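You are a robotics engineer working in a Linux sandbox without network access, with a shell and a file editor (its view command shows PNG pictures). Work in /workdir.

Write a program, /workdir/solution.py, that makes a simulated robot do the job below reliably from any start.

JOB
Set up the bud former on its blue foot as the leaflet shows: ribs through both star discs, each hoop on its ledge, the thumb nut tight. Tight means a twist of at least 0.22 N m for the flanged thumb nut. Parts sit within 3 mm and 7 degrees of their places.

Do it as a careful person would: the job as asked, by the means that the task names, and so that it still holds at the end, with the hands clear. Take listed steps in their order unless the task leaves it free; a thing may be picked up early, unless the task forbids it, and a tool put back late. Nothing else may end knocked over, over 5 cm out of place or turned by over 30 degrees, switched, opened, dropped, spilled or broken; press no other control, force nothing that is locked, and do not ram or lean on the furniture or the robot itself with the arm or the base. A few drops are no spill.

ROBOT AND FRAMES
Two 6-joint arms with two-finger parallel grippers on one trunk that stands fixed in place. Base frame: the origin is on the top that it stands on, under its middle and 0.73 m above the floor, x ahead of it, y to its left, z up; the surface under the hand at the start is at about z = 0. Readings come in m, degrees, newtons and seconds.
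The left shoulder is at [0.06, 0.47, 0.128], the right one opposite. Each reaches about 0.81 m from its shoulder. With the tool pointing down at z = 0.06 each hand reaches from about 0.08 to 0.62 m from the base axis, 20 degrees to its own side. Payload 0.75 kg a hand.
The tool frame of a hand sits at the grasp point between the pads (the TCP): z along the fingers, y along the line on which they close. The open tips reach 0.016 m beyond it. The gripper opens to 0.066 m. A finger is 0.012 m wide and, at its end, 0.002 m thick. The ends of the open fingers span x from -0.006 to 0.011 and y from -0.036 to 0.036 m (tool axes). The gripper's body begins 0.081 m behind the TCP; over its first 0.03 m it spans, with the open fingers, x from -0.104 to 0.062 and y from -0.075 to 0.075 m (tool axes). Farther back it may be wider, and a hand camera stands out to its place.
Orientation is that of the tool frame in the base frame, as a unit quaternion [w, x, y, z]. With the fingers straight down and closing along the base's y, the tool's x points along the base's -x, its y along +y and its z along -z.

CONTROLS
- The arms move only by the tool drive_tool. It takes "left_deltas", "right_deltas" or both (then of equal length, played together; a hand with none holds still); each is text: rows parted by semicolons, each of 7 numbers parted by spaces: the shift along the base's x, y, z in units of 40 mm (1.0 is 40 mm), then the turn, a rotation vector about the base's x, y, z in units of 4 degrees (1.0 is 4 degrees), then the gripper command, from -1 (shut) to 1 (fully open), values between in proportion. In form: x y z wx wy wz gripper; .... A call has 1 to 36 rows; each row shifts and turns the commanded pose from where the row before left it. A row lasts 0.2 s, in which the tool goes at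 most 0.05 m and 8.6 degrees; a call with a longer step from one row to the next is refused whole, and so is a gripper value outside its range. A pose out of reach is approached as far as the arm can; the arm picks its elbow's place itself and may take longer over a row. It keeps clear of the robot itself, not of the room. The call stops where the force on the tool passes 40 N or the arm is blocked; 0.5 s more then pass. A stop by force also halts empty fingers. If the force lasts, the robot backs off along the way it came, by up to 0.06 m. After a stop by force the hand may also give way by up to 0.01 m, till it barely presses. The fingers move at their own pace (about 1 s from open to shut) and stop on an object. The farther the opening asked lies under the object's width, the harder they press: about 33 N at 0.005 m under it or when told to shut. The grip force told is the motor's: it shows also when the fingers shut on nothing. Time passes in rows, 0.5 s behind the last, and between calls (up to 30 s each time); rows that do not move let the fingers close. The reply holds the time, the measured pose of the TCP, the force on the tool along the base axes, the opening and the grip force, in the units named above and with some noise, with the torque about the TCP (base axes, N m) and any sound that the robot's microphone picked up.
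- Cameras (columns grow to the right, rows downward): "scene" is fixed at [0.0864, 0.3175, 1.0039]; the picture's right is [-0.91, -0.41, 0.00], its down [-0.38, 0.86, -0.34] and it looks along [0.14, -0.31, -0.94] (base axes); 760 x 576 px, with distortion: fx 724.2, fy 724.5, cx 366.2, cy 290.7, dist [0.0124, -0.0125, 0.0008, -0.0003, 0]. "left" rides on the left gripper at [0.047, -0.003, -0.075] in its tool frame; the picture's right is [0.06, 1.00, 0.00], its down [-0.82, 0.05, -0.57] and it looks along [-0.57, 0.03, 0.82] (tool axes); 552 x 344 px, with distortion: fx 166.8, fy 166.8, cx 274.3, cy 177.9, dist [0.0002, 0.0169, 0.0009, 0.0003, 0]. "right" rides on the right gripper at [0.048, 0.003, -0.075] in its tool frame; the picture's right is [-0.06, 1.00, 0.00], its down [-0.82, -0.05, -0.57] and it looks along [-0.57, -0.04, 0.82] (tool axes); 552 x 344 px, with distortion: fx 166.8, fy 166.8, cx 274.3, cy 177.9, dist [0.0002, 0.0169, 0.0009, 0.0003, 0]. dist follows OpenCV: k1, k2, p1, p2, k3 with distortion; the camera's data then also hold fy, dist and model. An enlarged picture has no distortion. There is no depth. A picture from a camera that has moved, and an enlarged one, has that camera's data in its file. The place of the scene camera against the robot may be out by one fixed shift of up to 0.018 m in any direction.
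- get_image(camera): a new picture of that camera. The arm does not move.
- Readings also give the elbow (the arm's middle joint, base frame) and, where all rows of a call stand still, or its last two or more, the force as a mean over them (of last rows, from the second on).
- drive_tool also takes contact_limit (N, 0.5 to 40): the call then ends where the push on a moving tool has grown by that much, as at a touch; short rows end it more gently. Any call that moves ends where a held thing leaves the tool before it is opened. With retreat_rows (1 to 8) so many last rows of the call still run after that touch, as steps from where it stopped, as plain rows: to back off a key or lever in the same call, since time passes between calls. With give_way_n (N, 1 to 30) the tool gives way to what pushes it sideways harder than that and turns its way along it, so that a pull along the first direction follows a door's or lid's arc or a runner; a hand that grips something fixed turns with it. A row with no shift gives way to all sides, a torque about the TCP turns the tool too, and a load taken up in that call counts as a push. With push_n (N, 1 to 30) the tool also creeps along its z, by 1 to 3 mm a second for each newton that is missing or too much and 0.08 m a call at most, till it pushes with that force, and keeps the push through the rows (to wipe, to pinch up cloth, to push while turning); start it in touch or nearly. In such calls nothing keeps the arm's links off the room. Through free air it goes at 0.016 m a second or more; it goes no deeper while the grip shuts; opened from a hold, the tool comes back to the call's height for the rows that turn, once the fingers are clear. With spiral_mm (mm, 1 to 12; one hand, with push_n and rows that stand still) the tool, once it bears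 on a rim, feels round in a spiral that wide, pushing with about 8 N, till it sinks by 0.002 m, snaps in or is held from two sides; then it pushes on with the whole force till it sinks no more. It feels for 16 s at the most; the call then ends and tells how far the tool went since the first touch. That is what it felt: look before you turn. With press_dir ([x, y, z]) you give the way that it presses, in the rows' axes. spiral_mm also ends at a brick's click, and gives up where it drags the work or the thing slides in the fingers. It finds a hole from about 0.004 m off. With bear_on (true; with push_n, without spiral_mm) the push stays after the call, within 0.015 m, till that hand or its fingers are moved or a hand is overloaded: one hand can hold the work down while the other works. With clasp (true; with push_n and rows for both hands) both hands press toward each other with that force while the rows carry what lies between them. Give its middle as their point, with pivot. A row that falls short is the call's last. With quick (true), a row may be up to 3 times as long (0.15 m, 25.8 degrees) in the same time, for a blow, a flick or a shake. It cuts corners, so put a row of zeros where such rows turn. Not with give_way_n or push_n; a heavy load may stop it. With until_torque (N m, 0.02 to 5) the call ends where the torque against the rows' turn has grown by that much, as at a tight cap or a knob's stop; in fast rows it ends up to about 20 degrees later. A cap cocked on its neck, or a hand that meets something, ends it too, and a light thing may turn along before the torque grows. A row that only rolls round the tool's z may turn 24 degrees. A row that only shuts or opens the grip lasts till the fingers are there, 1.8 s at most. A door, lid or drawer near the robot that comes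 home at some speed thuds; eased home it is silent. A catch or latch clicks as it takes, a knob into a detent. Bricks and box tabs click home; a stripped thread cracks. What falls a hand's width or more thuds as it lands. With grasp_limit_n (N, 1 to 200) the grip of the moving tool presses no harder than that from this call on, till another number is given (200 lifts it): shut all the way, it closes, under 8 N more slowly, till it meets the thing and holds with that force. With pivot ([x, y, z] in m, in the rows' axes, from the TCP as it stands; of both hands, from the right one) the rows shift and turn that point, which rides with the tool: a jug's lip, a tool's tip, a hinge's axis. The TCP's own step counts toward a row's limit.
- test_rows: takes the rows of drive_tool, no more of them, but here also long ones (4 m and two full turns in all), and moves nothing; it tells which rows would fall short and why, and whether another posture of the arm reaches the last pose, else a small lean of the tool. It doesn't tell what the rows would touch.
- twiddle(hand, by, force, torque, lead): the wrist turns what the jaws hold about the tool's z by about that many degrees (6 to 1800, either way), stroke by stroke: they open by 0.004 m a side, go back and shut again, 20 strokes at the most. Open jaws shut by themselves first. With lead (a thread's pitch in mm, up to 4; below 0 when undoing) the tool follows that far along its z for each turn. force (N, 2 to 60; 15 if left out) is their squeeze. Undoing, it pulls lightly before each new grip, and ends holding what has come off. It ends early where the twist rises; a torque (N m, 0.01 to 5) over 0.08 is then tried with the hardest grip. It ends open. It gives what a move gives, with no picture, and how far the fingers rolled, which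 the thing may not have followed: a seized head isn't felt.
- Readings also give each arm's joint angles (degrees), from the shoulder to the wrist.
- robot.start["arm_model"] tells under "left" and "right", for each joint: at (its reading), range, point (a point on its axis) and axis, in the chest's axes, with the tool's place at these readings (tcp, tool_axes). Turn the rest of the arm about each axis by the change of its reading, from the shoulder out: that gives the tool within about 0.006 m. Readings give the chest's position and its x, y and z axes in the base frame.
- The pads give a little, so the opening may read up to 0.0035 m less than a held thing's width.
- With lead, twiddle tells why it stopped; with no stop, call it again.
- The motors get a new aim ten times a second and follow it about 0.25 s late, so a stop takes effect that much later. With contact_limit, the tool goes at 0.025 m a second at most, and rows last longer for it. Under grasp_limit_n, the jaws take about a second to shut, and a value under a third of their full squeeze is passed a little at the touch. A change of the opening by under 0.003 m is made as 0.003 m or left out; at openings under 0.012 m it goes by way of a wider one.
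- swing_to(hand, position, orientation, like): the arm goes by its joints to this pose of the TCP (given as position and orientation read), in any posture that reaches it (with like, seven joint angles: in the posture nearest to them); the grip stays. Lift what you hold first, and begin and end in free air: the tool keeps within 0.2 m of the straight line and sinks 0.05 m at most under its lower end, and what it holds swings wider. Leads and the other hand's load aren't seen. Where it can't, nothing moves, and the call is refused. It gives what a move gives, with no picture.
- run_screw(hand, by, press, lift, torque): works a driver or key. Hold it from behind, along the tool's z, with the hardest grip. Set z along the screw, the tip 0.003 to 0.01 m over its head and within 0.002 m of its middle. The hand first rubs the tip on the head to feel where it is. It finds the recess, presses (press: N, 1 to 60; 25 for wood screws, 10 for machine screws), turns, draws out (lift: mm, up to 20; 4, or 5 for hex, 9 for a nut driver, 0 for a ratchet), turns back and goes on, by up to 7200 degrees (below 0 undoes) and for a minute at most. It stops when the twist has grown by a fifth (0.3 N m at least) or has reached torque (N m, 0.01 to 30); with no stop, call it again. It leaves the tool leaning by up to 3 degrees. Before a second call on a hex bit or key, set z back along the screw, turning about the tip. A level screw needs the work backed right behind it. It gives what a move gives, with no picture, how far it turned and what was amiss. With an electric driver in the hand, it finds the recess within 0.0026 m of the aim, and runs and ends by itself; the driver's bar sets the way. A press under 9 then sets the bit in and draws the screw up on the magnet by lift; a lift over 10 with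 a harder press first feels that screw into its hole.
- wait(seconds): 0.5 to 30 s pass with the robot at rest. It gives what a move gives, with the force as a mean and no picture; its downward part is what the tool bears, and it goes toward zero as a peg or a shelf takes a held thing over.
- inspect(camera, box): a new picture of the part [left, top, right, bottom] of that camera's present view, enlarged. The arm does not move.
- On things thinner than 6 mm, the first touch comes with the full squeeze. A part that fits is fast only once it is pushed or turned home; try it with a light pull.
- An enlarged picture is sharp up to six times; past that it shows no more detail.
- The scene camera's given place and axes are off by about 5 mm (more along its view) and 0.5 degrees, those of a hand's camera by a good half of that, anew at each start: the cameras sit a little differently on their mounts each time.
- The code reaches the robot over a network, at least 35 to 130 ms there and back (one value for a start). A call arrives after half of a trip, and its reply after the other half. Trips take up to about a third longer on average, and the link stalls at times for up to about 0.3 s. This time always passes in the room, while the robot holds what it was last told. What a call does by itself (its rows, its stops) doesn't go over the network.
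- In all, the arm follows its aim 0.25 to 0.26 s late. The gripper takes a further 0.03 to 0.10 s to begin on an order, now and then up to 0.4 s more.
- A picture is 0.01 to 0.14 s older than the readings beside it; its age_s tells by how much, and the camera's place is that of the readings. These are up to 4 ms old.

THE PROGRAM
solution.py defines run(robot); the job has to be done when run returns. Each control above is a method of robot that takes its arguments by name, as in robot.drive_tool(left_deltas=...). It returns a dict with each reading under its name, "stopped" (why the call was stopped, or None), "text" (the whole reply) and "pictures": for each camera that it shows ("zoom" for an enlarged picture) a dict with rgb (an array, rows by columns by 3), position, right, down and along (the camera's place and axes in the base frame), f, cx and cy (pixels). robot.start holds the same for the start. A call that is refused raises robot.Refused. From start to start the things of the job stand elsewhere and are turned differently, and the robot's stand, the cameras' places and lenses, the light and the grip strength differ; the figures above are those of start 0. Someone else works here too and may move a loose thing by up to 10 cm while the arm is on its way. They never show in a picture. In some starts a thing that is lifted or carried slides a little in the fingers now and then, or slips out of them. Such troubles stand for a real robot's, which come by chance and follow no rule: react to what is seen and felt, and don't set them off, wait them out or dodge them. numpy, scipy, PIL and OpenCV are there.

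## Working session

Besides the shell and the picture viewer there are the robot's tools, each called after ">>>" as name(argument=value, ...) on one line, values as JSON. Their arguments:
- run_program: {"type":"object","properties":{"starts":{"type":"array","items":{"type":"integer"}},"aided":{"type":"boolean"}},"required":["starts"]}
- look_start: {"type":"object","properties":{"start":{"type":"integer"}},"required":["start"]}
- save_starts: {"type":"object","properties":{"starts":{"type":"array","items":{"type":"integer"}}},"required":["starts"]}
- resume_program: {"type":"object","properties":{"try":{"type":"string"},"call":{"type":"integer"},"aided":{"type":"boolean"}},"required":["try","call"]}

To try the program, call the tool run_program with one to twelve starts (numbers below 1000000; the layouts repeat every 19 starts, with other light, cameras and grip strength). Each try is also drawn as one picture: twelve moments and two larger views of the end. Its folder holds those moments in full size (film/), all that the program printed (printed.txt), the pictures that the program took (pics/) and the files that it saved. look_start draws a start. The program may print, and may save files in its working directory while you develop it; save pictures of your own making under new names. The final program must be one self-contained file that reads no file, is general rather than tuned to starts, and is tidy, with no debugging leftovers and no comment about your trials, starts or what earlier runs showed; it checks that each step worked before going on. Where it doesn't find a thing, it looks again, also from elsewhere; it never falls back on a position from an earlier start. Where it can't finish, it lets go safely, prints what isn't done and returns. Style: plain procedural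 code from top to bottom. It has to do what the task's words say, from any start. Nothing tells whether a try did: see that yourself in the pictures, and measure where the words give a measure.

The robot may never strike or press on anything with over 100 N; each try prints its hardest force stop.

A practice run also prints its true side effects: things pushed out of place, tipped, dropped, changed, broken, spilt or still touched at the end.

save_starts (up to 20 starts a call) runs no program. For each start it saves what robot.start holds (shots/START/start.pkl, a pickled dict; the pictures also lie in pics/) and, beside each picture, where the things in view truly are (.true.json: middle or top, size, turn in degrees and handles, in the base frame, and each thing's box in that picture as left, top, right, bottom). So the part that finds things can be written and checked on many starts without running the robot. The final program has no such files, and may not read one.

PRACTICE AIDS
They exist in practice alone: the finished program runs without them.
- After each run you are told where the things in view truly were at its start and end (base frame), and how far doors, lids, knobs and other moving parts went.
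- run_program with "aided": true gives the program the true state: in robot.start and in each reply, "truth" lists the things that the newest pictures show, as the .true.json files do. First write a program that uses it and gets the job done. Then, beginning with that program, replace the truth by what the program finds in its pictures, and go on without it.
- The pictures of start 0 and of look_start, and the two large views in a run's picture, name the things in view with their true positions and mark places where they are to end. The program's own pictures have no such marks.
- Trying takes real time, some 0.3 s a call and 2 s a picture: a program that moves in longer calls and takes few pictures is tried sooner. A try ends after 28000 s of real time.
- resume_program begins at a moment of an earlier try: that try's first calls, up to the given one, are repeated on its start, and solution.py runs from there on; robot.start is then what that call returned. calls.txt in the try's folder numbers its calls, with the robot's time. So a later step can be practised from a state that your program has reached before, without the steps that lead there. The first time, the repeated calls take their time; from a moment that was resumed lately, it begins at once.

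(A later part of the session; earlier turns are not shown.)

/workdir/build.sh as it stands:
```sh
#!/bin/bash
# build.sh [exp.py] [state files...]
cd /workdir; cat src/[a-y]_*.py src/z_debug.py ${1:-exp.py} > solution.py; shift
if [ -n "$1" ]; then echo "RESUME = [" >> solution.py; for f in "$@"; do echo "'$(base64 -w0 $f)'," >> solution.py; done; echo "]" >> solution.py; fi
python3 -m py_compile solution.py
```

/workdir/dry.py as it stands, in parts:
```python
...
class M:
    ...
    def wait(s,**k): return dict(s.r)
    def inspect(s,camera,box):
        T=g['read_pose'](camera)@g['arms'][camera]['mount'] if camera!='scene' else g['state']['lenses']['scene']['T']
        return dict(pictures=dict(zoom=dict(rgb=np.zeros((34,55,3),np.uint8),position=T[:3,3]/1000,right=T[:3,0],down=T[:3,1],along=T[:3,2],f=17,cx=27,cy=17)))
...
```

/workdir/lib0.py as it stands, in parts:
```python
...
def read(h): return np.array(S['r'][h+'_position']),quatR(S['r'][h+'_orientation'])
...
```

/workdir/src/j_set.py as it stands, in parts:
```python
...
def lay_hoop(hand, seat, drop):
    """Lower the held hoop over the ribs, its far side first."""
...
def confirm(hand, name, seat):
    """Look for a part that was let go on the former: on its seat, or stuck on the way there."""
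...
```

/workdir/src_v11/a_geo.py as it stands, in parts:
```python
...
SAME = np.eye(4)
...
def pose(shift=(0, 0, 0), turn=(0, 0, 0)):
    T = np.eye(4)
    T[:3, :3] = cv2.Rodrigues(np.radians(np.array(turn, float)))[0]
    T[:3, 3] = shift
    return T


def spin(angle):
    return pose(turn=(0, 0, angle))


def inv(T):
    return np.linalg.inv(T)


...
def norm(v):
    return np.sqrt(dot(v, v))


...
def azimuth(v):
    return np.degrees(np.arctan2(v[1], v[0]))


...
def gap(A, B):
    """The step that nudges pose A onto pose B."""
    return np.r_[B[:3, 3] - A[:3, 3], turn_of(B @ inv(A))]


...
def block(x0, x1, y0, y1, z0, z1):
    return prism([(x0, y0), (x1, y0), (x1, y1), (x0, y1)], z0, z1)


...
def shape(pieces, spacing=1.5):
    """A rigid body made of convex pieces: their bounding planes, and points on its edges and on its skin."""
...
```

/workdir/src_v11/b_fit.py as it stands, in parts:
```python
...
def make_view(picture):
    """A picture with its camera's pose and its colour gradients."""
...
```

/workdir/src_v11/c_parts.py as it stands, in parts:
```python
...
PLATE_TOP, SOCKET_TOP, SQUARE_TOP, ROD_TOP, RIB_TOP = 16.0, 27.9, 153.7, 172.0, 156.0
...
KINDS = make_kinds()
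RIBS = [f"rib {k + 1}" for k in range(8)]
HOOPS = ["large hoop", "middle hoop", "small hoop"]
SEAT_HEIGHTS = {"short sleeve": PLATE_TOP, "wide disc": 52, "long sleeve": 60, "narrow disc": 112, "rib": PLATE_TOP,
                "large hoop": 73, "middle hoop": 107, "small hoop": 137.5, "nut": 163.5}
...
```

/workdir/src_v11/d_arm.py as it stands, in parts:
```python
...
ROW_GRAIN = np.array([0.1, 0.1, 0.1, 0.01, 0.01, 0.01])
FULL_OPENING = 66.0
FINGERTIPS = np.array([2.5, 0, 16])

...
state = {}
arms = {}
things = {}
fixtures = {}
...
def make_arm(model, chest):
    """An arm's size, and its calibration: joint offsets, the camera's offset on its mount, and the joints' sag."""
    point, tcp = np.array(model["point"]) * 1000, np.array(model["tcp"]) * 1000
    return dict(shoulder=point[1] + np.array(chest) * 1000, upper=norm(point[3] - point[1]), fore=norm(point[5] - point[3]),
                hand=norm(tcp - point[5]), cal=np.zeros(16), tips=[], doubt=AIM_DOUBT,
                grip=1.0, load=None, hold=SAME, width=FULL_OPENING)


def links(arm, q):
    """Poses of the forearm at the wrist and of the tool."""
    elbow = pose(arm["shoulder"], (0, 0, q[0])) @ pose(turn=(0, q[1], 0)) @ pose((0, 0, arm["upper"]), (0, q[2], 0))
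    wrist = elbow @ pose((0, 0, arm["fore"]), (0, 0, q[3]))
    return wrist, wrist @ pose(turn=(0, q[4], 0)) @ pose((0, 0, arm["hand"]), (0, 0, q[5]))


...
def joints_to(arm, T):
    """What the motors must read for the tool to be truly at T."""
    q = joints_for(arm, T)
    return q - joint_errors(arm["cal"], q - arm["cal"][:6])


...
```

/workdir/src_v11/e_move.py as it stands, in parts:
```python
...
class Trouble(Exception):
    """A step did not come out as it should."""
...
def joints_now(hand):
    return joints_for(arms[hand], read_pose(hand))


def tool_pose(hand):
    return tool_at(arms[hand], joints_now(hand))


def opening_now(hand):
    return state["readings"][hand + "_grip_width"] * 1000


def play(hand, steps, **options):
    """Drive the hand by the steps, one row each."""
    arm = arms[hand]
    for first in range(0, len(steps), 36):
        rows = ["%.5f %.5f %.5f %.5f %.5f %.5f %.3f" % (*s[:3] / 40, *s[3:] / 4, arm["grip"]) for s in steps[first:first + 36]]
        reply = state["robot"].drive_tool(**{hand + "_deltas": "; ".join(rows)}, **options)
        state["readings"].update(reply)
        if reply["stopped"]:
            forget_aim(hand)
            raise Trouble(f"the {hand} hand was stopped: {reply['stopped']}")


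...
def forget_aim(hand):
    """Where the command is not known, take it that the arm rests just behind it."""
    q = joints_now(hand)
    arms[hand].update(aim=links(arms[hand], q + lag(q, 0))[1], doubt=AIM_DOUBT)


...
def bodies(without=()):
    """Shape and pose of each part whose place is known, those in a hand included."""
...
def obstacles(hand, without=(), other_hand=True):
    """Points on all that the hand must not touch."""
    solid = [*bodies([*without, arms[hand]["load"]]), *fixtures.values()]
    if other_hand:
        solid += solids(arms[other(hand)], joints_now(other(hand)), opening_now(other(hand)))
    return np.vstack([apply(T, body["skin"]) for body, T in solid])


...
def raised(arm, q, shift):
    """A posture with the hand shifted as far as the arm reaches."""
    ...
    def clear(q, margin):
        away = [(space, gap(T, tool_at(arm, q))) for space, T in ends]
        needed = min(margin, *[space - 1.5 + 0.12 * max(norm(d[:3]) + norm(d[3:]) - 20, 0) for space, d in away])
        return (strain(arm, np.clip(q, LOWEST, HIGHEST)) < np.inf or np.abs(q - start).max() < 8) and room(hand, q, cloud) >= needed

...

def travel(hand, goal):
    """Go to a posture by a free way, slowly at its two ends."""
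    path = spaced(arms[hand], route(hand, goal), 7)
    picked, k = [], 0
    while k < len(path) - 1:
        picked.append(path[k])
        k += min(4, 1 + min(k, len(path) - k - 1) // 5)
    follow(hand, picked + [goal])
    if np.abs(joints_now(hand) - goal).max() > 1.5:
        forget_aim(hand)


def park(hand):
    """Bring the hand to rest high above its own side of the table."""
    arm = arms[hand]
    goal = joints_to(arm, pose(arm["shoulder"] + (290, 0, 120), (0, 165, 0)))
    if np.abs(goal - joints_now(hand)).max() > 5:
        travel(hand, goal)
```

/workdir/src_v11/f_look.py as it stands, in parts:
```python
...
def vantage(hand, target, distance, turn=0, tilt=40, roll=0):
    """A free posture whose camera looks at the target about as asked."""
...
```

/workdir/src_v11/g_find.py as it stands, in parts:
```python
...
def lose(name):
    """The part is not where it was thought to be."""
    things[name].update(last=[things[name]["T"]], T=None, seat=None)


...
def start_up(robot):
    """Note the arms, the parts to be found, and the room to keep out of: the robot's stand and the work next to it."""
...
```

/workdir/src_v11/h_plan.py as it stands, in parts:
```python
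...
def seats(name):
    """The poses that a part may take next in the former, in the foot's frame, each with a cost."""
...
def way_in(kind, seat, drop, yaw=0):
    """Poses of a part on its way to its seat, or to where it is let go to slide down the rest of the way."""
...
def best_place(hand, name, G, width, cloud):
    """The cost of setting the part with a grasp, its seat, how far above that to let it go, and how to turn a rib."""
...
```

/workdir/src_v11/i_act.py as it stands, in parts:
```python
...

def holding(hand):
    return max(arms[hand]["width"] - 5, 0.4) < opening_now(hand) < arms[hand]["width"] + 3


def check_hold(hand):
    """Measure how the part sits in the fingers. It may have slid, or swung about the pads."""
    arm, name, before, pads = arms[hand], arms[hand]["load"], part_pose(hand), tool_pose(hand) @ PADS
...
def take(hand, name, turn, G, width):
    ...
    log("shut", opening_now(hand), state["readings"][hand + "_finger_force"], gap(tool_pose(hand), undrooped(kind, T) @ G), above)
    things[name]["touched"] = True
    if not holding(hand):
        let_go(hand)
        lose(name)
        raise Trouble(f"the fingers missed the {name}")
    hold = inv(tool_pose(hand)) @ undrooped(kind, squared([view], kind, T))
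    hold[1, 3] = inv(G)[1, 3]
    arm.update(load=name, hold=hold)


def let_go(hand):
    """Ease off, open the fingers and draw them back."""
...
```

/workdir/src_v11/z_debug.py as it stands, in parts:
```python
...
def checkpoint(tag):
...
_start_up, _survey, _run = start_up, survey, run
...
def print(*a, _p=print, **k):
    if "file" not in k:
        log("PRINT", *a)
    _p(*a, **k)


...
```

View /workdir/sheet.png

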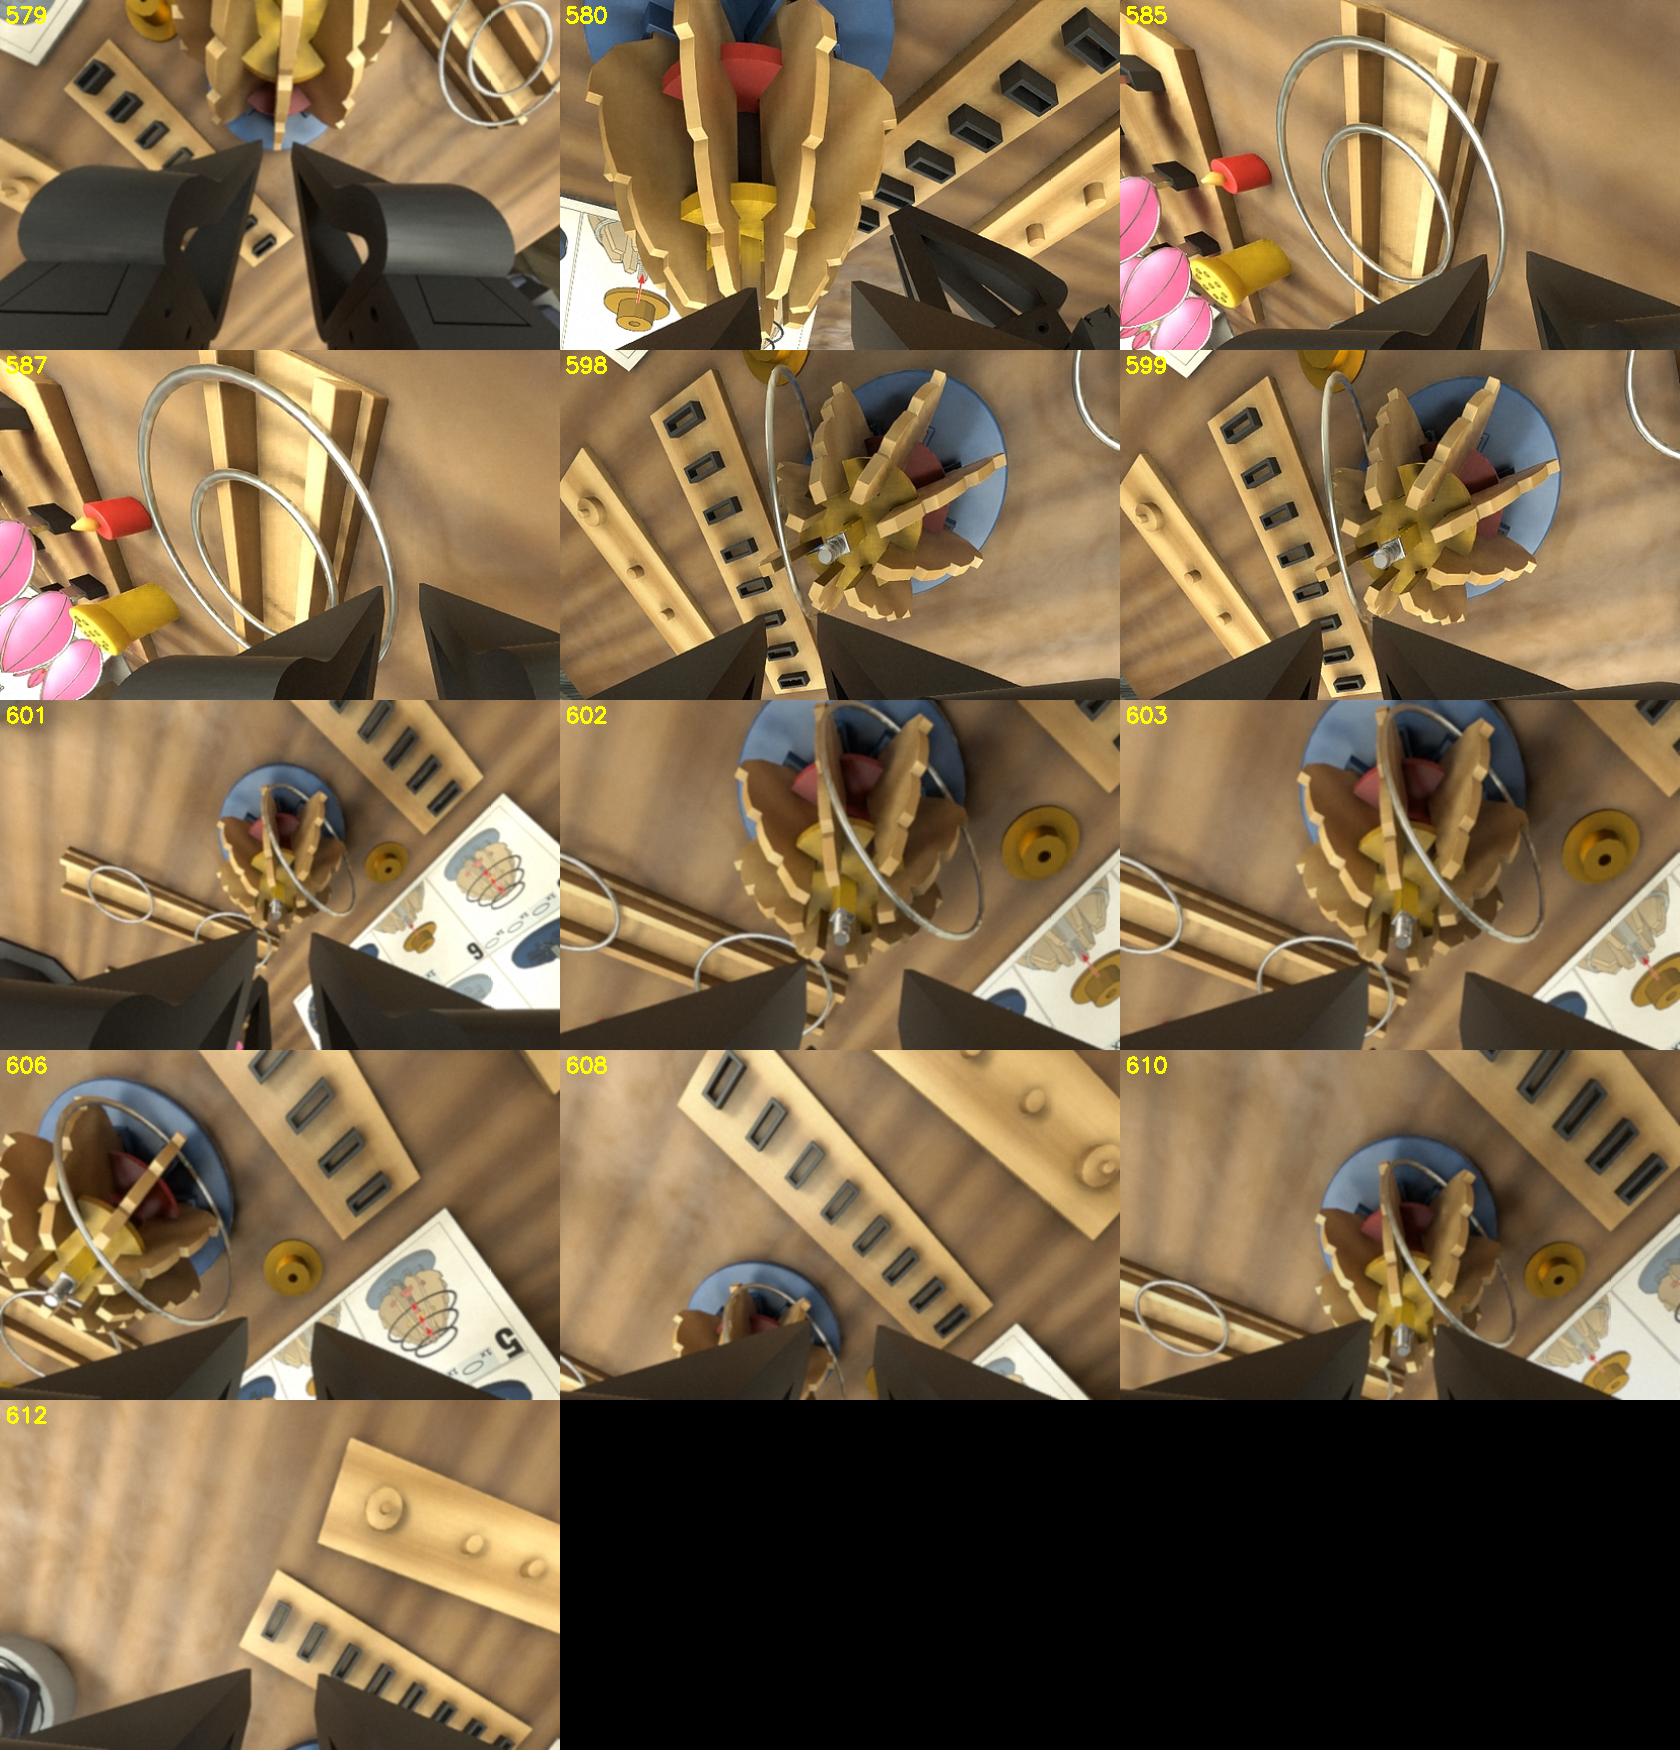

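```bash
cd /workdir && python3 - <<'E'
import glob,re
out=[]
for f in sorted(glob.glob('runs/03[3-8]_start*/log.txt')):
    L=open(f).read().split('\n'); cur=None; s=''
    for l in L:
        if ' PLAN ' in l: cur='hoop' in l
        if cur and ' shut ' in l:
            p=l.split(); s+=' | %s/%sN'%(p[3],p[4])
        if cur and ' laid [' in l:
            m=re.search(r'\] ([-0-9.]+) \[',l); s+=' >'+m.group(1) if m else ''
    if s: print(f.split('/')[1],s)
E
cat > solution.py <<'E'
import cv2
def run(robot):
    s = robot.start
    print(s["text"][:1200])
    for k in range(4):
        r = robot.wait(seconds=0.5)
        print(r["right_grip_width"], r["right_finger_force"])
    robot.get_image(camera="right")
    robot.inspect(camera="scene", box=[200, 100, 560, 380])
E
```

```text
033_start157  | 2.6/33.0N
033_start158  | 3.0/33.0N >3.0 | 3.3/33.4N | 3.3/32.8N >2.6 | 3.3/33.3N >3.3
033_start160  | 3.1/33.8N >3.1 | 3.1/33.0N >3.1 | 3.1/33.4N | 3.1/32.7N >3.1
033_start171  | 3.2/21.3N >3.2 | 3.5/21.0N
037_start162  | 2.9/30.9N >2.9 | 2.9/30.9N >2.9 | 3.2/31.3N >3.2
037_start164  | 3.2/31.1N >3.2 | 2.9/31.0N >2.9 | 3.2/30.7N >3.2
037_start165  | 2.8/26.1N >2.8 | 3.1/26.1N >3.1 | 3.1/25.9N >3.1
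037_start176  | 2.9/32.9N >2.5 | 2.9/32.6N >2.9 | 3.2/33.4N >3.2
037_start182  | 2.5/32.8N >2.5 | 2.8/32.3N >2.8 | 3.2/32.8N >3.2
037_start185  | 3.0/33.4N >3.0 | 3.4/32.7N >3.4 | 3.4/33.5N >3.0
038_start172  | 2.8/33.0N >2.8 | 2.8/32.6N >2.8 | 3.4/32.9N >3.1
038_start174  | 2.7/19.8N >2.7 | 3.2/20.1N >3.2 | 3.2/20.2N >3.2
038_start177  | 3.1/32.5N >3.1 | 3.4/32.9N >3.1 | 3.1/32.7N >3.1
038_start178  | 2.9/33.0N >2.9 | 3.2/33.0N >3.2 | 3.2/33.2N >3.2
038_start179  | 3.4/23.1N >3.4 | 3.4/23.1N >1.2 | 3.4/22.6N >3.4
038_start186  | 3.4/25.0N >3.4 | 3.0/24.7N >3.0 | 3.2/25.2N >3.2
038_start188  | 3.0/33.1N >3.0 | 3.0/32.9N >3.0 | 3.2/33.0N >3.2
038_start192  | 3.3/32.9N >3.3 | 3.3/32.8N >3.3 | 1.8/33.0N >1.8
```

>>> resume_program(try="039_start175", call=542)

```text
start 175: the program ran to its end; ended at 1151 s after 6 calls; force stops 0; side effects: former large is still touched; picture: runs/043_start175/film.png
truly, at the start (base frame, m): plywood rib middle [0.19, 0.157, 0.082], turned -94.0 degrees; plywood rib middle [0.226, 0.155, 0.082], turned -94.0 degrees; plywood rib middle [0.262, 0.152, 0.082], turned -94.0 degrees; plywood rib middle [0.298, 0.15, 0.082], turned -94.0 degrees; plywood rib middle [0.334, 0.148, 0.082], turned -94.0 degrees; plywood rib middle [0.37, 0.146, 0.082], turned -94.0 degrees; plywood rib middle [0.406, 0.143, 0.082], turned -94.0 degrees; plywood rib middle [0.441, 0.141, 0.082], turned -94.0 degrees; short sleeve middle [0.335, 0.347, 0.018], turned 29.0 degrees; wide star disc middle [0.227, 0.277, 0.028], turned -171.0 degrees; long sleeve middle [0.384, 0.39, 0.026], turned 33.0 degrees; narrow star disc middle [0.429, 0.31, 0.028], turned -171.0 degrees; large former hoop middle [0.182, -0.162, 0.03],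 turned -174.0 degrees; middle former hoop middle [0.339, -0.146, 0.03], turned -174.0 degrees; small former hoop middle [0.182, -0.162, 0.03], turned -174.0 degrees; flanged thumb nut middle [0.451, 0.067, 0.01], turned -171.0 degrees
truly, at the end (base frame, m): plywood rib middle [0.288, 0.052, 0.086], turned 134.0 degrees; plywood rib middle [0.288, -0.013, 0.086], turned -134.0 degrees; plywood rib middle [0.32, -0.026, 0.086], turned -89.0 degrees; plywood rib middle [0.274, 0.02, 0.086], turned -179.0 degrees; plywood rib middle [0.32, 0.067, 0.086], turned 90.0 degrees; plywood rib middle [0.353, -0.013, 0.086], turned -44.0 degrees; plywood rib middle [0.353, 0.053, 0.086], turned 45.0 degrees; plywood rib middle [0.366, 0.02, 0.086], turned 0.0 degrees; short sleeve middle [0.32, 0.02, 0.034], turned 105.0 degrees; wide star disc middle [0.32, 0.02, 0.056], turned 0.0 degrees; long sleeve middle [0.32, 0.02, 0.086], turned 52.0 degrees; narrow star disc middle [0.32, 0.02, 0.116], turned -90.0 degrees; large former hoop middle [0.33, 0.048, 0.157], turned -35.0 degrees; middle former hoop middle [0.339, -0.146, 0.03], turned -174.0 degrees; small former hoop middle [0.178, -0.155, 0.03], turned -174.0 degrees; flanged thumb nut middle [0.451, 0.067, 0.01], turned -171.0 degrees
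clock: 1146.7
left_position: [0.3485, 0.4723, 0.2481]
left_orientation: [0.124, 0.017, 0.992, 0.017]
left_contact_force: [-0.7, 1.2, -1.7]
left_torque: [-0.06, -0.06, -0.05]
left_grip_width: 0.0159
left_finger_force: 0.1
left_joint angles: [0.8, -22.5, 0.0, 109.9, -1.9, 78.5, -1.1]
left_elbow: [-0.0, 0.471, 0.428]
right_position: [0.3148, 0.0199, 0.2222]
right_orientation: [-0.204, 0.958, -0.194, 0.052]
right_contact_force: [3.1, 9.9, 4.7]
right_torque: [-0.32, 0.18, 0.0]
right_grip_width: 0.0004
right_finger_force: 32.1
right_joint angles: [62.3, 22.7, 0.0, 62.9, 0.8, 70.0, -95.0]
right_elbow: [0.14, -0.3191, 0.3821]
right joints allow a turn about the tool's z of: [270.0, -80.0]
chest position: [0.0002, -0.0, 0.1281]
chest axes: [[1.0, 0.0, 0.0], [0.0, 1.0, 0.0], [0.0, 0.0, 1.0]]
0.0004 32.4
0.0004 31.7
0.0004 31.8
0.0004 31.9
```

```bash
cd /workdir && cp final_v11.py solution.py && ls runs/043_start175/pics | tail; python3 - <<'E'
import cv2,glob,numpy as np
fs=[f for f in sorted(glob.glob('/workdir/runs/043_start175/pics/*.png'))][-2:]
ims=[cv2.resize(cv2.imread(f),(960,620)) for f in fs]
cv2.imwrite('/workdir/sheet.png',np.hstack(ims)); print(fs)
E
python3 - <<'E'
import glob,re
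for f in sorted(glob.glob('/workdir/runs/0[23]*_start*/log.txt')):
    for l in open(f):
        if ' shut ' in l:
            p=l.split()
            if float(p[3])<2.4: print(f.split('/')[3],l[:60].strip())
E
```

```text
600_right.json
600_right.png
601_zoom.json
601_zoom.png
['/workdir/runs/043_start175/pics/600_right.png', '/workdir/runs/043_start175/pics/601_zoom.png']Traceback (most recent call last):
  File "<stdin>", line 6, in <module>
ValueError: could not convert string to float: '[-1.33'
```

View /workdir/sheet.png

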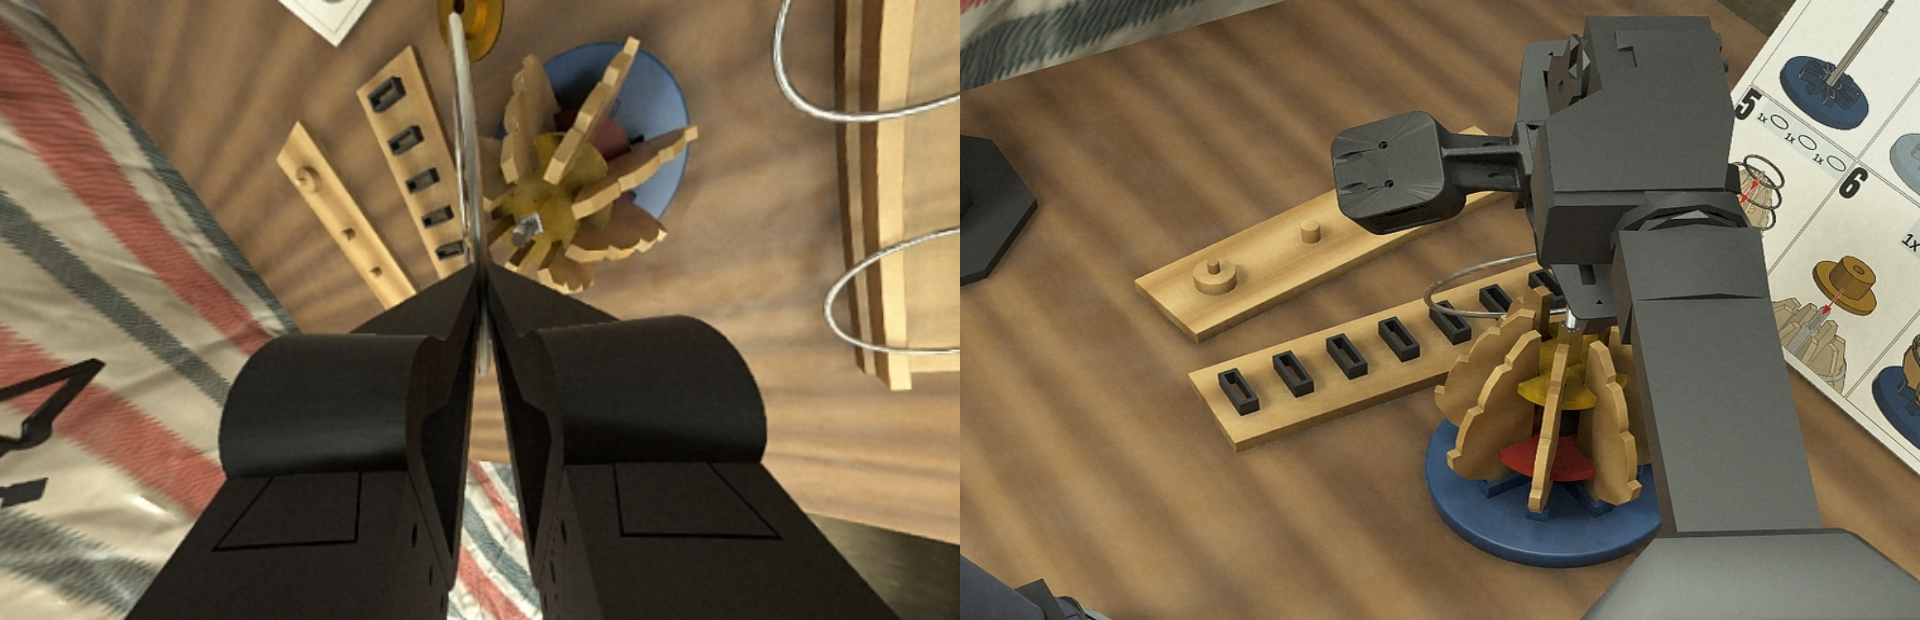

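```bash
cd /workdir && python3 - <<'E'
import re
def sub(f,a,b):
    s=open(f).read(); assert s.count(a)==1,(f,a,s.count(a)); open(f,'w').write(s.replace(a,b))
sub('src/d_arm.py','FULL_OPENING = 66.0\n','STRAIGHT_ELBOW = 11.2\nFULL_OPENING = 66.0\n')
sub('src/d_arm.py','grip=1.0, load=None, hold=SAME, width=FULL_OPENING)','grip=1.0, load=None, hold=SAME, width=FULL_OPENING, dropped=False)')
sub('src/e_move.py','''            forget_aim(hand)
            raise Trouble(f"the {hand} hand was stopped''','''            forget_aim(hand)
            arm["dropped"] |= "left the tool" in reply["stopped"]
            raise Trouble(f"the {hand} hand was stopped''')
sub('src/e_move.py','''def travel(hand, goal):
    """Go to a posture by a free way, slowly at its two ends."""
''','''def bend_elbow(hand):
    """Rows cannot bring back an elbow that is stretched past the straight line, but a short swing by the joints can."""
    arm, like = arms[hand], list(state["readings"][hand + "_joint angles"])
    if like[3] < STRAIGHT_ELBOW + 4:
        T, like[3] = links(arm, raised(arm, joints_now(hand), 50 * Z))[1], STRAIGHT_ELBOW + 45
        orientation = np.roll(Rotation.from_matrix(T[:3, :3]).as_quat(), 1).tolist()
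        state["readings"].update(state["robot"].swing_to(hand=hand, position=(T[:3, 3] / 1000).tolist(), orientation=orientation, like=like))
        forget_aim(hand)


def travel(hand, goal):
    """Go to a posture by a free way, slowly at its two ends."""
    bend_elbow(hand)
''')
sub('src/i_act.py','''def holding(hand):
    return max(arms[hand]["width"] - 5, 0.4) < opening_now(hand) < arms[hand]["width"] + 3
''','''def holding(hand):
    """The opening tells. On a hoop that droops the pads may shut as on nothing, so that is held till it is felt to leave."""
    arm = arms[hand]
    least = -1 if arm["load"] in HOOPS and not arm["dropped"] else max(arm["width"] - 5, 0.4)
    return least < opening_now(hand) < arm["width"] + 3
''')
sub('src/i_act.py','arm.update(load=name, hold=hold)','arm.update(load=name, hold=hold, dropped=False)')
E
cat > exp.py <<'E'

def run(robot):
    start_up(robot)
    things["foot"]["T"] = pose((320, 0, 0))
    fixtures["unseen"] = shape([block(40, 540, -330, 440, 0, 165)], 8), SAME
    park("left")
    print(state["readings"]["right_joint angles"], state["readings"]["right_position"])
    bend_elbow("right")
    print(state["readings"]["text"][-700:])
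    park("right")
    print(state["readings"]["right_joint angles"], state["readings"]["right_position"])
    for t in (0, 45, -45):
        goal = vantage("right", np.array([320, 0, 50.]), 300, t, 40, 0)
        travel("right", goal)
        print(joints_now("right") - goal)
E
./build.sh exp.py
```

```text
(no output)
```

>>> resume_program(try="039_start184", call=0)

```text
refused: call: 1 to 257 in that try
```

>>> resume_program(try="039_start184", call=1)

```text
start 184: the program crashed; ended at 5 s after 0 calls; force stops 0; side effects: none; picture: runs/044_start184/film.png
truly, at the start (base frame, m): plywood rib middle [0.227, 0.123, 0.082], turned -97.0 degrees; plywood rib middle [0.262, 0.119, 0.082], turned -97.0 degrees; plywood rib middle [0.298, 0.114, 0.082], turned -97.0 degrees; plywood rib middle [0.334, 0.11, 0.082], turned -97.0 degrees; plywood rib middle [0.369, 0.105, 0.082], turned -97.0 degrees; plywood rib middle [0.405, 0.101, 0.082], turned -97.0 degrees; plywood rib middle [0.441, 0.097, 0.082], turned -97.0 degrees; plywood rib middle [0.477, 0.092, 0.082], turned -97.0 degrees; short sleeve middle [0.213, -0.04, 0.018], turned -112.0 degrees; wide star disc middle [0.216, 0.303, 0.028], turned 164.0 degrees; long sleeve middle [0.146, 0.034, 0.026], turned 133.0 degrees; narrow star disc middle [0.414, 0.247, 0.028], turned 164.0 degrees; large former hoop middle [0.201, -0.225, 0.03], turned -175.0 degrees; middle former hoop middle [0.358, -0.211, 0.03], turned -175.0 degrees; small former hoop middle [0.201, -0.225, 0.03], turned -175.0 degrees; flanged thumb nut middle [0.147, 0.148, 0.01], turned -179.0 degrees
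truly, at the end (base frame, m): plywood rib middle [0.227, 0.123, 0.082], turned -97.0 degrees; plywood rib middle [0.262, 0.119, 0.082], turned -97.0 degrees; plywood rib middle [0.298, 0.114, 0.082], turned -97.0 degrees; plywood rib middle [0.334, 0.11, 0.082], turned -97.0 degrees; plywood rib middle [0.369, 0.105, 0.082], turned -97.0 degrees; plywood rib middle [0.405, 0.101, 0.082], turned -97.0 degrees; plywood rib middle [0.441, 0.097, 0.082], turned -97.0 degrees; plywood rib middle [0.477, 0.092, 0.082], turned -97.0 degrees; short sleeve middle [0.213, -0.04, 0.018], turned -112.0 degrees; wide star disc middle [0.216, 0.303, 0.028], turned 164.0 degrees; long sleeve middle [0.146, 0.034, 0.026], turned 133.0 degrees; narrow star disc middle [0.414, 0.247, 0.028], turned 164.0 degrees; large former hoop middle [0.201, -0.225, 0.03], turned -175.0 degrees; middle former hoop middle [0.358, -0.211, 0.03], turned -175.0 degrees; small former hoop middle [0.201, -0.225, 0.03], turned -175.0 degrees; flanged thumb nut middle [0.147, 0.148, 0.01], turned -179.0 degrees
Traceback (most recent call last):
  File "solution.py", line 2221, in run
    start_up(robot)
    ~~~~~~~~^^^^^^^
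  File "solution.py", line 2161, in start_up
    return _start_up(Counting(robot))
  File "solution.py", line 1263, in start_up
    arm.update(aim=read_pose(hand), mount=inv(read_pose(hand)) @ state["lenses"][hand]["T"])
                                                                 ~~~~~~~~~~~~~~~^^^^^^
KeyError: 'left'
```

```bash
cd /workdir && cat > t96.py <<'E'
import pickle, sys, glob, json, os, numpy as np
os.makedirs('/tmp/w',exist_ok=True)
src=''.join(open(f).read() for f in sorted(glob.glob('src/[a-y]_*.py')))+open('src/z_debug.py').read()
os.chdir('/tmp/w'); exec(src)
class R: pass
def boot(n):
    r=R(); r.start=pickle.load(open('/workdir/shots/%s/start.pkl'%n,'rb'))
    state.clear(); arms.clear(); things.clear(); fixtures.clear()
    start_up(r)
boot(184); state['robot'].calls=184; checkpoint('x')
boot(175)
fs=sorted(glob.glob('/workdir/runs/039_start175/pics/*_zoom.json'),key=lambda f:int(f.split('/')[-1].split('_')[0]))
K=[0]
def load(f):
    d=json.load(open(f)); d['rgb']=cv2.imread(f[:-4]+'png')[...,::-1].copy(); return d
def setpose(hand,d):
    T=make_view(d)['T']; u,_,vt=np.linalg.svd(T[:3,:3]); T[:3,:3]=u@vt
    T=T@inv(arms[hand]['mount'])
    state['readings'][hand+'_position']=T[:3,3]/1000; state['readings'][hand+'_orientation']=np.roll(Rotation.from_matrix(T[:3,:3]).as_quat(),1)
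def travel(hand,goal): setpose(hand,load(fs[K[0]]))
def set_jaws(hand,o): pass
def park(hand):
    T=links(arms[hand],joints_to(arms[hand], pose(arms[hand]["shoulder"] + (290, 0, 120), (0, 165, 0))))[1]
    state['readings'][hand+'_position']=T[:3,3]/1000; state['readings'][hand+'_orientation']=np.roll(Rotation.from_matrix(T[:3,:3]).as_quat(),1)
def inspect(camera,box):
    d=load(fs[K[0]]); K[0]+=1; return dict(pictures=dict(zoom=d))
state['robot']._r.inspect=inspect
def keep(*a,**k): pass
_survey(0)
print(K, things['foot']['T'][:3,3], azimuth(things['foot']['T'][:3,0]))
for n,t in things.items(): print(n, None if t['T'] is None else t['T'][:3,3])
for n in ["short sleeve","wide disc","long sleeve","narrow disc"]:
    things[n].update(seat=pose((0,0,SEAT_HEIGHTS[n])),touched=True)
for k,n in enumerate(RIBS): things[n].update(seat=pose((0,0,PLATE_TOP))@spin(45*k),touched=True)
bodies(); state['robot'].calls=175; checkpoint('x')
E
time python3 t96.py; ls /tmp/w
```

```text
[40] [324.57  18.39   0.  ] 0.3184762552301804
short sleeve [339.67 345.7    0.51]
long sleeve [388.91 389.22   0.1 ]
wide disc [231.56 275.43  25.02]
narrow disc [433.07 308.94  24.93]
large hoop [ 183.63 -161.22   30.44]
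middle hoop [ 340.23 -146.16   29.53]
small hoop [ 183.48 -160.97   30.25]
nut [456.21  65.78   0.39]
foot [324.57  18.39   0.  ]
rack [197.   201.62  12.75]
rib 1 [197.   201.62  12.75]
rib 2 [232.93 199.37  12.85]
rib 3 [268.86 197.12  12.95]
rib 4 [304.79 194.87  13.05]
rib 5 [340.72 192.62  13.14]
rib 6 [376.65 190.37  13.24]
rib 7 [412.58 188.12  13.34]
rib 8 [448.51 185.88  13.44]
log.txt
state_175.pkl
state_184.pkl
real	0m51.103s
user	0m51.772s
sys	0m0.486s
```

```bash
cd /workdir && cat > exp.py <<'E'

def run(robot):
    start_up(robot)
    state["readings"].update(robot.start)
    forget_aim("left")
    things["foot"]["T"] = pose((320, 0, 0))
    fixtures["unseen"] = shape([block(40, 540, -330, 440, 0, 165)], 8), SAME
    print(state["readings"]["right_joint angles"], state["readings"]["right_position"])
    bend_elbow("right")
    print(state["readings"]["text"][-700:])
    park("right")
    print(state["readings"]["right_joint angles"], state["readings"]["right_position"])
    for t in (0, 45, -45):
        goal = vantage("right", np.array([320, 0, 50.]), 300, t, 40, 0)
        travel("right", goal)
        print(joints_now("right") - goal)
E
./build.sh exp.py /tmp/w/state_184.pkl
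```

```text
(no output)
```

>>> resume_program(try="039_start184", call=1)

```text
start 184: the program crashed; ended at 15 s after 3 calls; force stops 0; side effects: none; picture: runs/045_start184/film.png
truly, at the start (base frame, m): plywood rib middle [0.227, 0.123, 0.082], turned -97.0 degrees; plywood rib middle [0.262, 0.119, 0.082], turned -97.0 degrees; plywood rib middle [0.298, 0.114, 0.082], turned -97.0 degrees; plywood rib middle [0.334, 0.11, 0.082], turned -97.0 degrees; plywood rib middle [0.369, 0.105, 0.082], turned -97.0 degrees; plywood rib middle [0.405, 0.101, 0.082], turned -97.0 degrees; plywood rib middle [0.441, 0.097, 0.082], turned -97.0 degrees; plywood rib middle [0.477, 0.092, 0.082], turned -97.0 degrees; short sleeve middle [0.213, -0.04, 0.018], turned -112.0 degrees; wide star disc middle [0.216, 0.303, 0.028], turned 164.0 degrees; long sleeve middle [0.146, 0.034, 0.026], turned 133.0 degrees; narrow star disc middle [0.414, 0.247, 0.028], turned 164.0 degrees; large former hoop middle [0.201, -0.225, 0.03], turned -175.0 degrees; middle former hoop middle [0.358, -0.211, 0.03], turned -175.0 degrees; small former hoop middle [0.201, -0.225, 0.03], turned -175.0 degrees; flanged thumb nut middle [0.147, 0.148, 0.01], turned -179.0 degrees
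truly, at the end (base frame, m): plywood rib middle [0.227, 0.123, 0.082], turned -97.0 degrees; plywood rib middle [0.262, 0.119, 0.082], turned -97.0 degrees; plywood rib middle [0.298, 0.114, 0.082], turned -97.0 degrees; plywood rib middle [0.334, 0.11, 0.082], turned -97.0 degrees; plywood rib middle [0.369, 0.105, 0.082], turned -97.0 degrees; plywood rib middle [0.405, 0.101, 0.082], turned -97.0 degrees; plywood rib middle [0.441, 0.097, 0.082], turned -97.0 degrees; plywood rib middle [0.477, 0.092, 0.082], turned -97.0 degrees; short sleeve middle [0.213, -0.04, 0.018], turned -112.0 degrees; wide star disc middle [0.216, 0.303, 0.028], turned 164.0 degrees; long sleeve middle [0.146, 0.034, 0.026], turned 133.0 degrees; narrow star disc middle [0.414, 0.247, 0.028], turned 164.0 degrees; large former hoop middle [0.201, -0.225, 0.03], turned -175.0 degrees; middle former hoop middle [0.358, -0.211, 0.03], turned -175.0 degrees; small former hoop middle [0.201, -0.225, 0.03], turned -175.0 degrees; flanged thumb nut middle [0.147, 0.148, 0.01], turned -179.0 degrees
[56.5, 50.9, 0.0, 10.1, 0.0, 119.5, 56.4] [0.3529, -0.0269, 0.2167]
487, 0.47, 0.2554]
left_orientation: [0.141, 0.0, 0.99, -0.005]
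left_contact_force: [-1.4, -0.8, -0.8]
left_torque: [0.13, -0.05, 0.04]
left_grip_width: 0.0661
left_finger_force: 0.1
left_joint angles: [-0.5, -23.8, 0.0, 109.9, 0.7, 77.7, -0.6]
left_elbow: [-0.006, 0.4692, 0.427]
right_position: [0.3439, -0.0399, 0.2376]
right_orientation: [-0.004, -0.001, 1.0, -0.007]
right_contact_force: [8.0, 11.6, 10.2]
right_torque: [0.45, -0.25, 0.01]
right_grip_width: 0.0661
right_finger_force: 0.0
right_joint angles: [56.5, 52.6, 0.0, 1.8, 0.0, 126.5, 56.5]
right_elbow: [0.2111, -0.2411, 0.2631]
chest position: [-0.0001, -0.0002, 0.1281]
chest axes: [[1.0, 0.0, 0.0], [0.0, 1.0, 0.0], [0.0, 0.0, 1.0]]
Traceback (most recent call last):
  File "solution.py", line 2229, in run
    park("right")
    ~~~~^^^^^^^^^
  File "solution.py", line 824, in park
    travel(hand, goal)
    ~~~~~~^^^^^^^^^^^^
  File "solution.py", line 814, in travel
    follow(hand, picked + [goal])
    ~~~~~~^^^^^^^^^^^^^^^^^^^^^^^
  File "solution.py", line 2213, in follow
    _follow(hand, path, free)
    ~~~~~~~^^^^^^^^^^^^^^^^^^
  File "solution.py", line 674, in follow
    drive(hand, rows + [rows[-1]] * 2 + [path[-1] + lag(path[-1], 0)])
    ~~~~~^^^^^^^^^^^^^^^^^^^^^^^^^^^^^^^^^^^^^^^^^^^^^^^^^^^^^^^^^^^^^
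  File "solution.py", line 643, in drive
    play(hand, steps, **options)
    ~~~~^^^^^^^^^^^^^^^^^^^^^^^^
  File "solution.py", line 2205, in play
    _play(hand, steps, **options)
    ~~~~~^^^^^^^^^^^^^^^^^^^^^^^^
  File "solution.py", line 629, in play
    raise Trouble(f"the {hand} hand was stopped: {reply['stopped']}")
<run_path>.Trouble: the right hand was stopped: stopped in row 30 (right hand): the arm was blocked; the commanded pose is now the measured one
```

```bash
cd /workdir && cat > exp.py <<'E'

def run(robot):
    start_up(robot)
    state["readings"].update(robot.start)
    forget_aim("left"); forget_aim("right")
    hand, name = "right", "large hoop"
    arm = arms[hand]
    arms["left"]["grip"] = 2 * 16 / 66 - 1
    seat = pose((0, 0, SEAT_HEIGHTS[name])) @ spin(157.5)
    T = way_in(name, seat, 0)[0]
    best = min(((norm(gap(tool_pose(hand), way_in(name, S, 0)[0] @ G)), S, G) for _, S in seats(name) for _, _, G in KINDS[name]["grasps"]), key=cheapness)
    print(best[0], azimuth(best[1][:3, 0]), gap(tool_pose(hand), way_in(name, best[1], 0)[0] @ best[2]), best[2])
    seat = best[1]
    arm.update(grip=-1.0, load=name, hold=inv(best[2]), width=4, dropped=False)
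    things[name]["touched"] = True
    cost, placing = best_place(hand, name, best[2], 4, obstacles(hand, (), False))
    print(cost, azimuth(placing[0][:3, 0]), placing[1:])
    check_hold(hand)
    lay_hoop(hand, seat, placing[1])
    let_go(hand)
    lose(name)
    confirm(hand, name, seat)
    print(things[name]["seat"] is not None)
    print(open("log.txt").read()[-1500:])
E
./build.sh exp.py /tmp/w/state_175.pkl
```

```text
(no output)
```

>>> resume_program(try="039_start175", call=542)

```text
start 175: the program ran to its end; ended at 1168 s after 10 calls; force stops 0; side effects: none; picture: runs/046_start175/film.png
truly, at the start (base frame, m): plywood rib middle [0.19, 0.157, 0.082], turned -94.0 degrees; plywood rib middle [0.226, 0.155, 0.082], turned -94.0 degrees; plywood rib middle [0.262, 0.152, 0.082], turned -94.0 degrees; plywood rib middle [0.298, 0.15, 0.082], turned -94.0 degrees; plywood rib middle [0.334, 0.148, 0.082], turned -94.0 degrees; plywood rib middle [0.37, 0.146, 0.082], turned -94.0 degrees; plywood rib middle [0.406, 0.143, 0.082], turned -94.0 degrees; plywood rib middle [0.441, 0.141, 0.082], turned -94.0 degrees; short sleeve middle [0.335, 0.347, 0.018], turned 29.0 degrees; wide star disc middle [0.227, 0.277, 0.028], turned -171.0 degrees; long sleeve middle [0.384, 0.39, 0.026], turned 33.0 degrees; narrow star disc middle [0.429, 0.31, 0.028], turned -171.0 degrees; large former hoop middle [0.182, -0.162, 0.03], turned -174.0 degrees; middle former hoop middle [0.339, -0.146, 0.03], turned -174.0 degrees; small former hoop middle [0.182, -0.162, 0.03], turned -174.0 degrees; flanged thumb nut middle [0.451, 0.067, 0.01], turned -171.0 degrees
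truly, at the end (base frame, m): plywood rib middle [0.288, 0.052, 0.086], turned 134.0 degrees; plywood rib middle [0.288, -0.013, 0.086], turned -134.0 degrees; plywood rib middle [0.32, -0.026, 0.086], turned -90.0 degrees; plywood rib middle [0.274, 0.02, 0.086], turned -179.0 degrees; plywood rib middle [0.32, 0.065, 0.086], turned 91.0 degrees; plywood rib middle [0.353, -0.013, 0.086], turned -44.0 degrees; plywood rib middle [0.353, 0.052, 0.086], turned 45.0 degrees; plywood rib middle [0.366, 0.02, 0.086], turned 0.0 degrees; wide star disc middle [0.32, 0.02, 0.056], turned 0.0 degrees; long sleeve middle [0.32, 0.02, 0.086], turned 52.0 degrees; narrow star disc middle [0.32, 0.02, 0.116], turned -90.0 degrees; large former hoop middle [0.32, 0.02, 0.074], turned -47.0 degrees; middle former hoop middle [0.339, -0.146, 0.03], turned -174.0 degrees; small former hoop middle [0.178, -0.155, 0.03], turned -174.0 degrees; flanged thumb nut middle [0.451, 0.067, 0.01], turned -171.0 degrees; former foot middle [0.32, 0.02, 0.086], turned -90.0 degrees
2.688002154467488 157.5 [ 0.71 -1.81 -1.77  0.48  0.28 -0.14] [[-1.    0.    0.    2.5 ]
 [-0.    0.91 -0.41 72.55]
 [-0.   -0.41 -0.91  6.85]
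 [ 0.    0.    0.    1.  ]]
1.283820800756477 157.5 (0, 0)
True
1146.7    4 PRINT 2.69 157.5 [ 0.71 -1.81 -1.77  0.48  0.28 -0.14] [[-1.    0.    0.    2.5 ]
 [-0.    0.91 -0.41 72.55]
 [-0.   -0.41 -0.91  6.85]
 [ 0.    0.    0.    1.  ]]
1146.7    4 PRINT 1.28 157.5 (0, 0)
1146.7    7 foot 0.76 [ 0.   -0.79  1.25  0.31  0.15  0.29]
1146.7    7 pic 1 foot 0.76 foot
1146.7   27 TEXT clock: 1152.2 | left_position: [0.3486, 0.4722, 0.2482] | left_orientation: [0.124, 0.017, 0.992, 0.017] | left_contact_force: [-0.3, 0.3, -1.4] | left_torque: [-0.01, -0.12, -0.05] | left_grip_width: 0.0159 | left_finger_force: 0.1 | left_joint angles: [0.9, -22.5, 0.0, 109.9, -1.9, 78.5, -1.1] | left_elbow: [-0.0, 0.471, 0.428] | right_position: [0.303, -0.017, 0.1759] | right_orientation: [-0.208, 0.958, -0.192, 0
1152.2   28 foot 0.85 [-1.6   0.87 -0.02  0.1   0.12  0.19]
1152.2   28 pic 2 foot 0.85 foot
1153.8   34 land [0.13 0.29 0.25] [ 0.02  0.18 -0.05]
1161.5   67 laid [-0.1  -3.48 -4.5  -0.47  0.2  -0.16] 0.0 [ 2.5  7.8 -0.9]
1161.5   69 pic 3 laid 
1167.5   83 foot 0.84 [-0.86  0.98 -0.24  0.07 -0.12 -0.46]
1167.5   83 pic 4 foot 0.84 foot
1167.5   83 pic 5 sight 0.91 large hoop
1167.5   83 SET large hoop 0.91 [ 0.04  0.57  1.57 -0.51  0.33 -0.04]
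1167.5   83 PRINT True
```

```bash
cd /workdir && python3 - <<'E'
def sub(f,a,b):
    s=open(f).read(); assert s.count(a)==1,(f,a,s.count(a)); open(f,'w').write(s.replace(a,b))
sub('src/e_move.py','''    arm, like = arms[hand], list(state["readings"][hand + "_joint angles"])
    if like[3] < STRAIGHT_ELBOW + 4:
        T, like[3] = links(arm, raised(arm, joints_now(hand), 50 * Z))[1], STRAIGHT_ELBOW + 45
        orientation = np.roll(Rotation.from_matrix(T[:3, :3]).as_quat(), 1).tolist()
        state["readings"].update(state["robot"].swing_to(hand=hand, position=(T[:3, 3] / 1000).tolist(), orientation=orientation, like=like))
        forget_aim(hand)
''','''    angles, bend = state["readings"][hand + "_joint angles"], np.array([0, -26, 40, 0, -14, 0])
    if angles[3] < STRAIGHT_ELBOW + 4:
        T = links(arms[hand], joints_now(hand) + bend)[1]
        goal = dict(position=T[:3, 3] / 1000, orientation=np.roll(Rotation.from_matrix(T[:3, :3]).as_quat(), 1),
                    like=angles + np.insert(bend, 2, 0))
        state["readings"].update(state["robot"].swing_to(hand=hand, **{key: value.tolist() for key, value in goal.items()}))
        forget_aim(hand)
''')
E
cp exp.py exp_hoop.py
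cat > exp.py <<'E'

def run(robot):
    start_up(robot)
    state["readings"].update(robot.start)
    forget_aim("left")
    things["foot"]["T"] = pose((320, 0, 0))
    fixtures["unseen"] = shape([block(40, 540, -330, 440, 0, 165)], 8), SAME
    print(state["readings"]["right_joint angles"], state["readings"]["right_position"])
    bend_elbow("right")
    print(state["readings"]["text"][:200], state["readings"]["text"][-600:])
    park("right")
    print(state["readings"]["right_joint angles"], state["readings"]["right_position"])
    for t in (0, 45, -45):
        goal = vantage("right", np.array([320, 0, 50.]), 300, t, 40, 0)
        travel("right", goal)
        print(joints_now("right") - goal)
E
./build.sh exp.py /tmp/w/state_184.pkl
```

```text
(no output)
```

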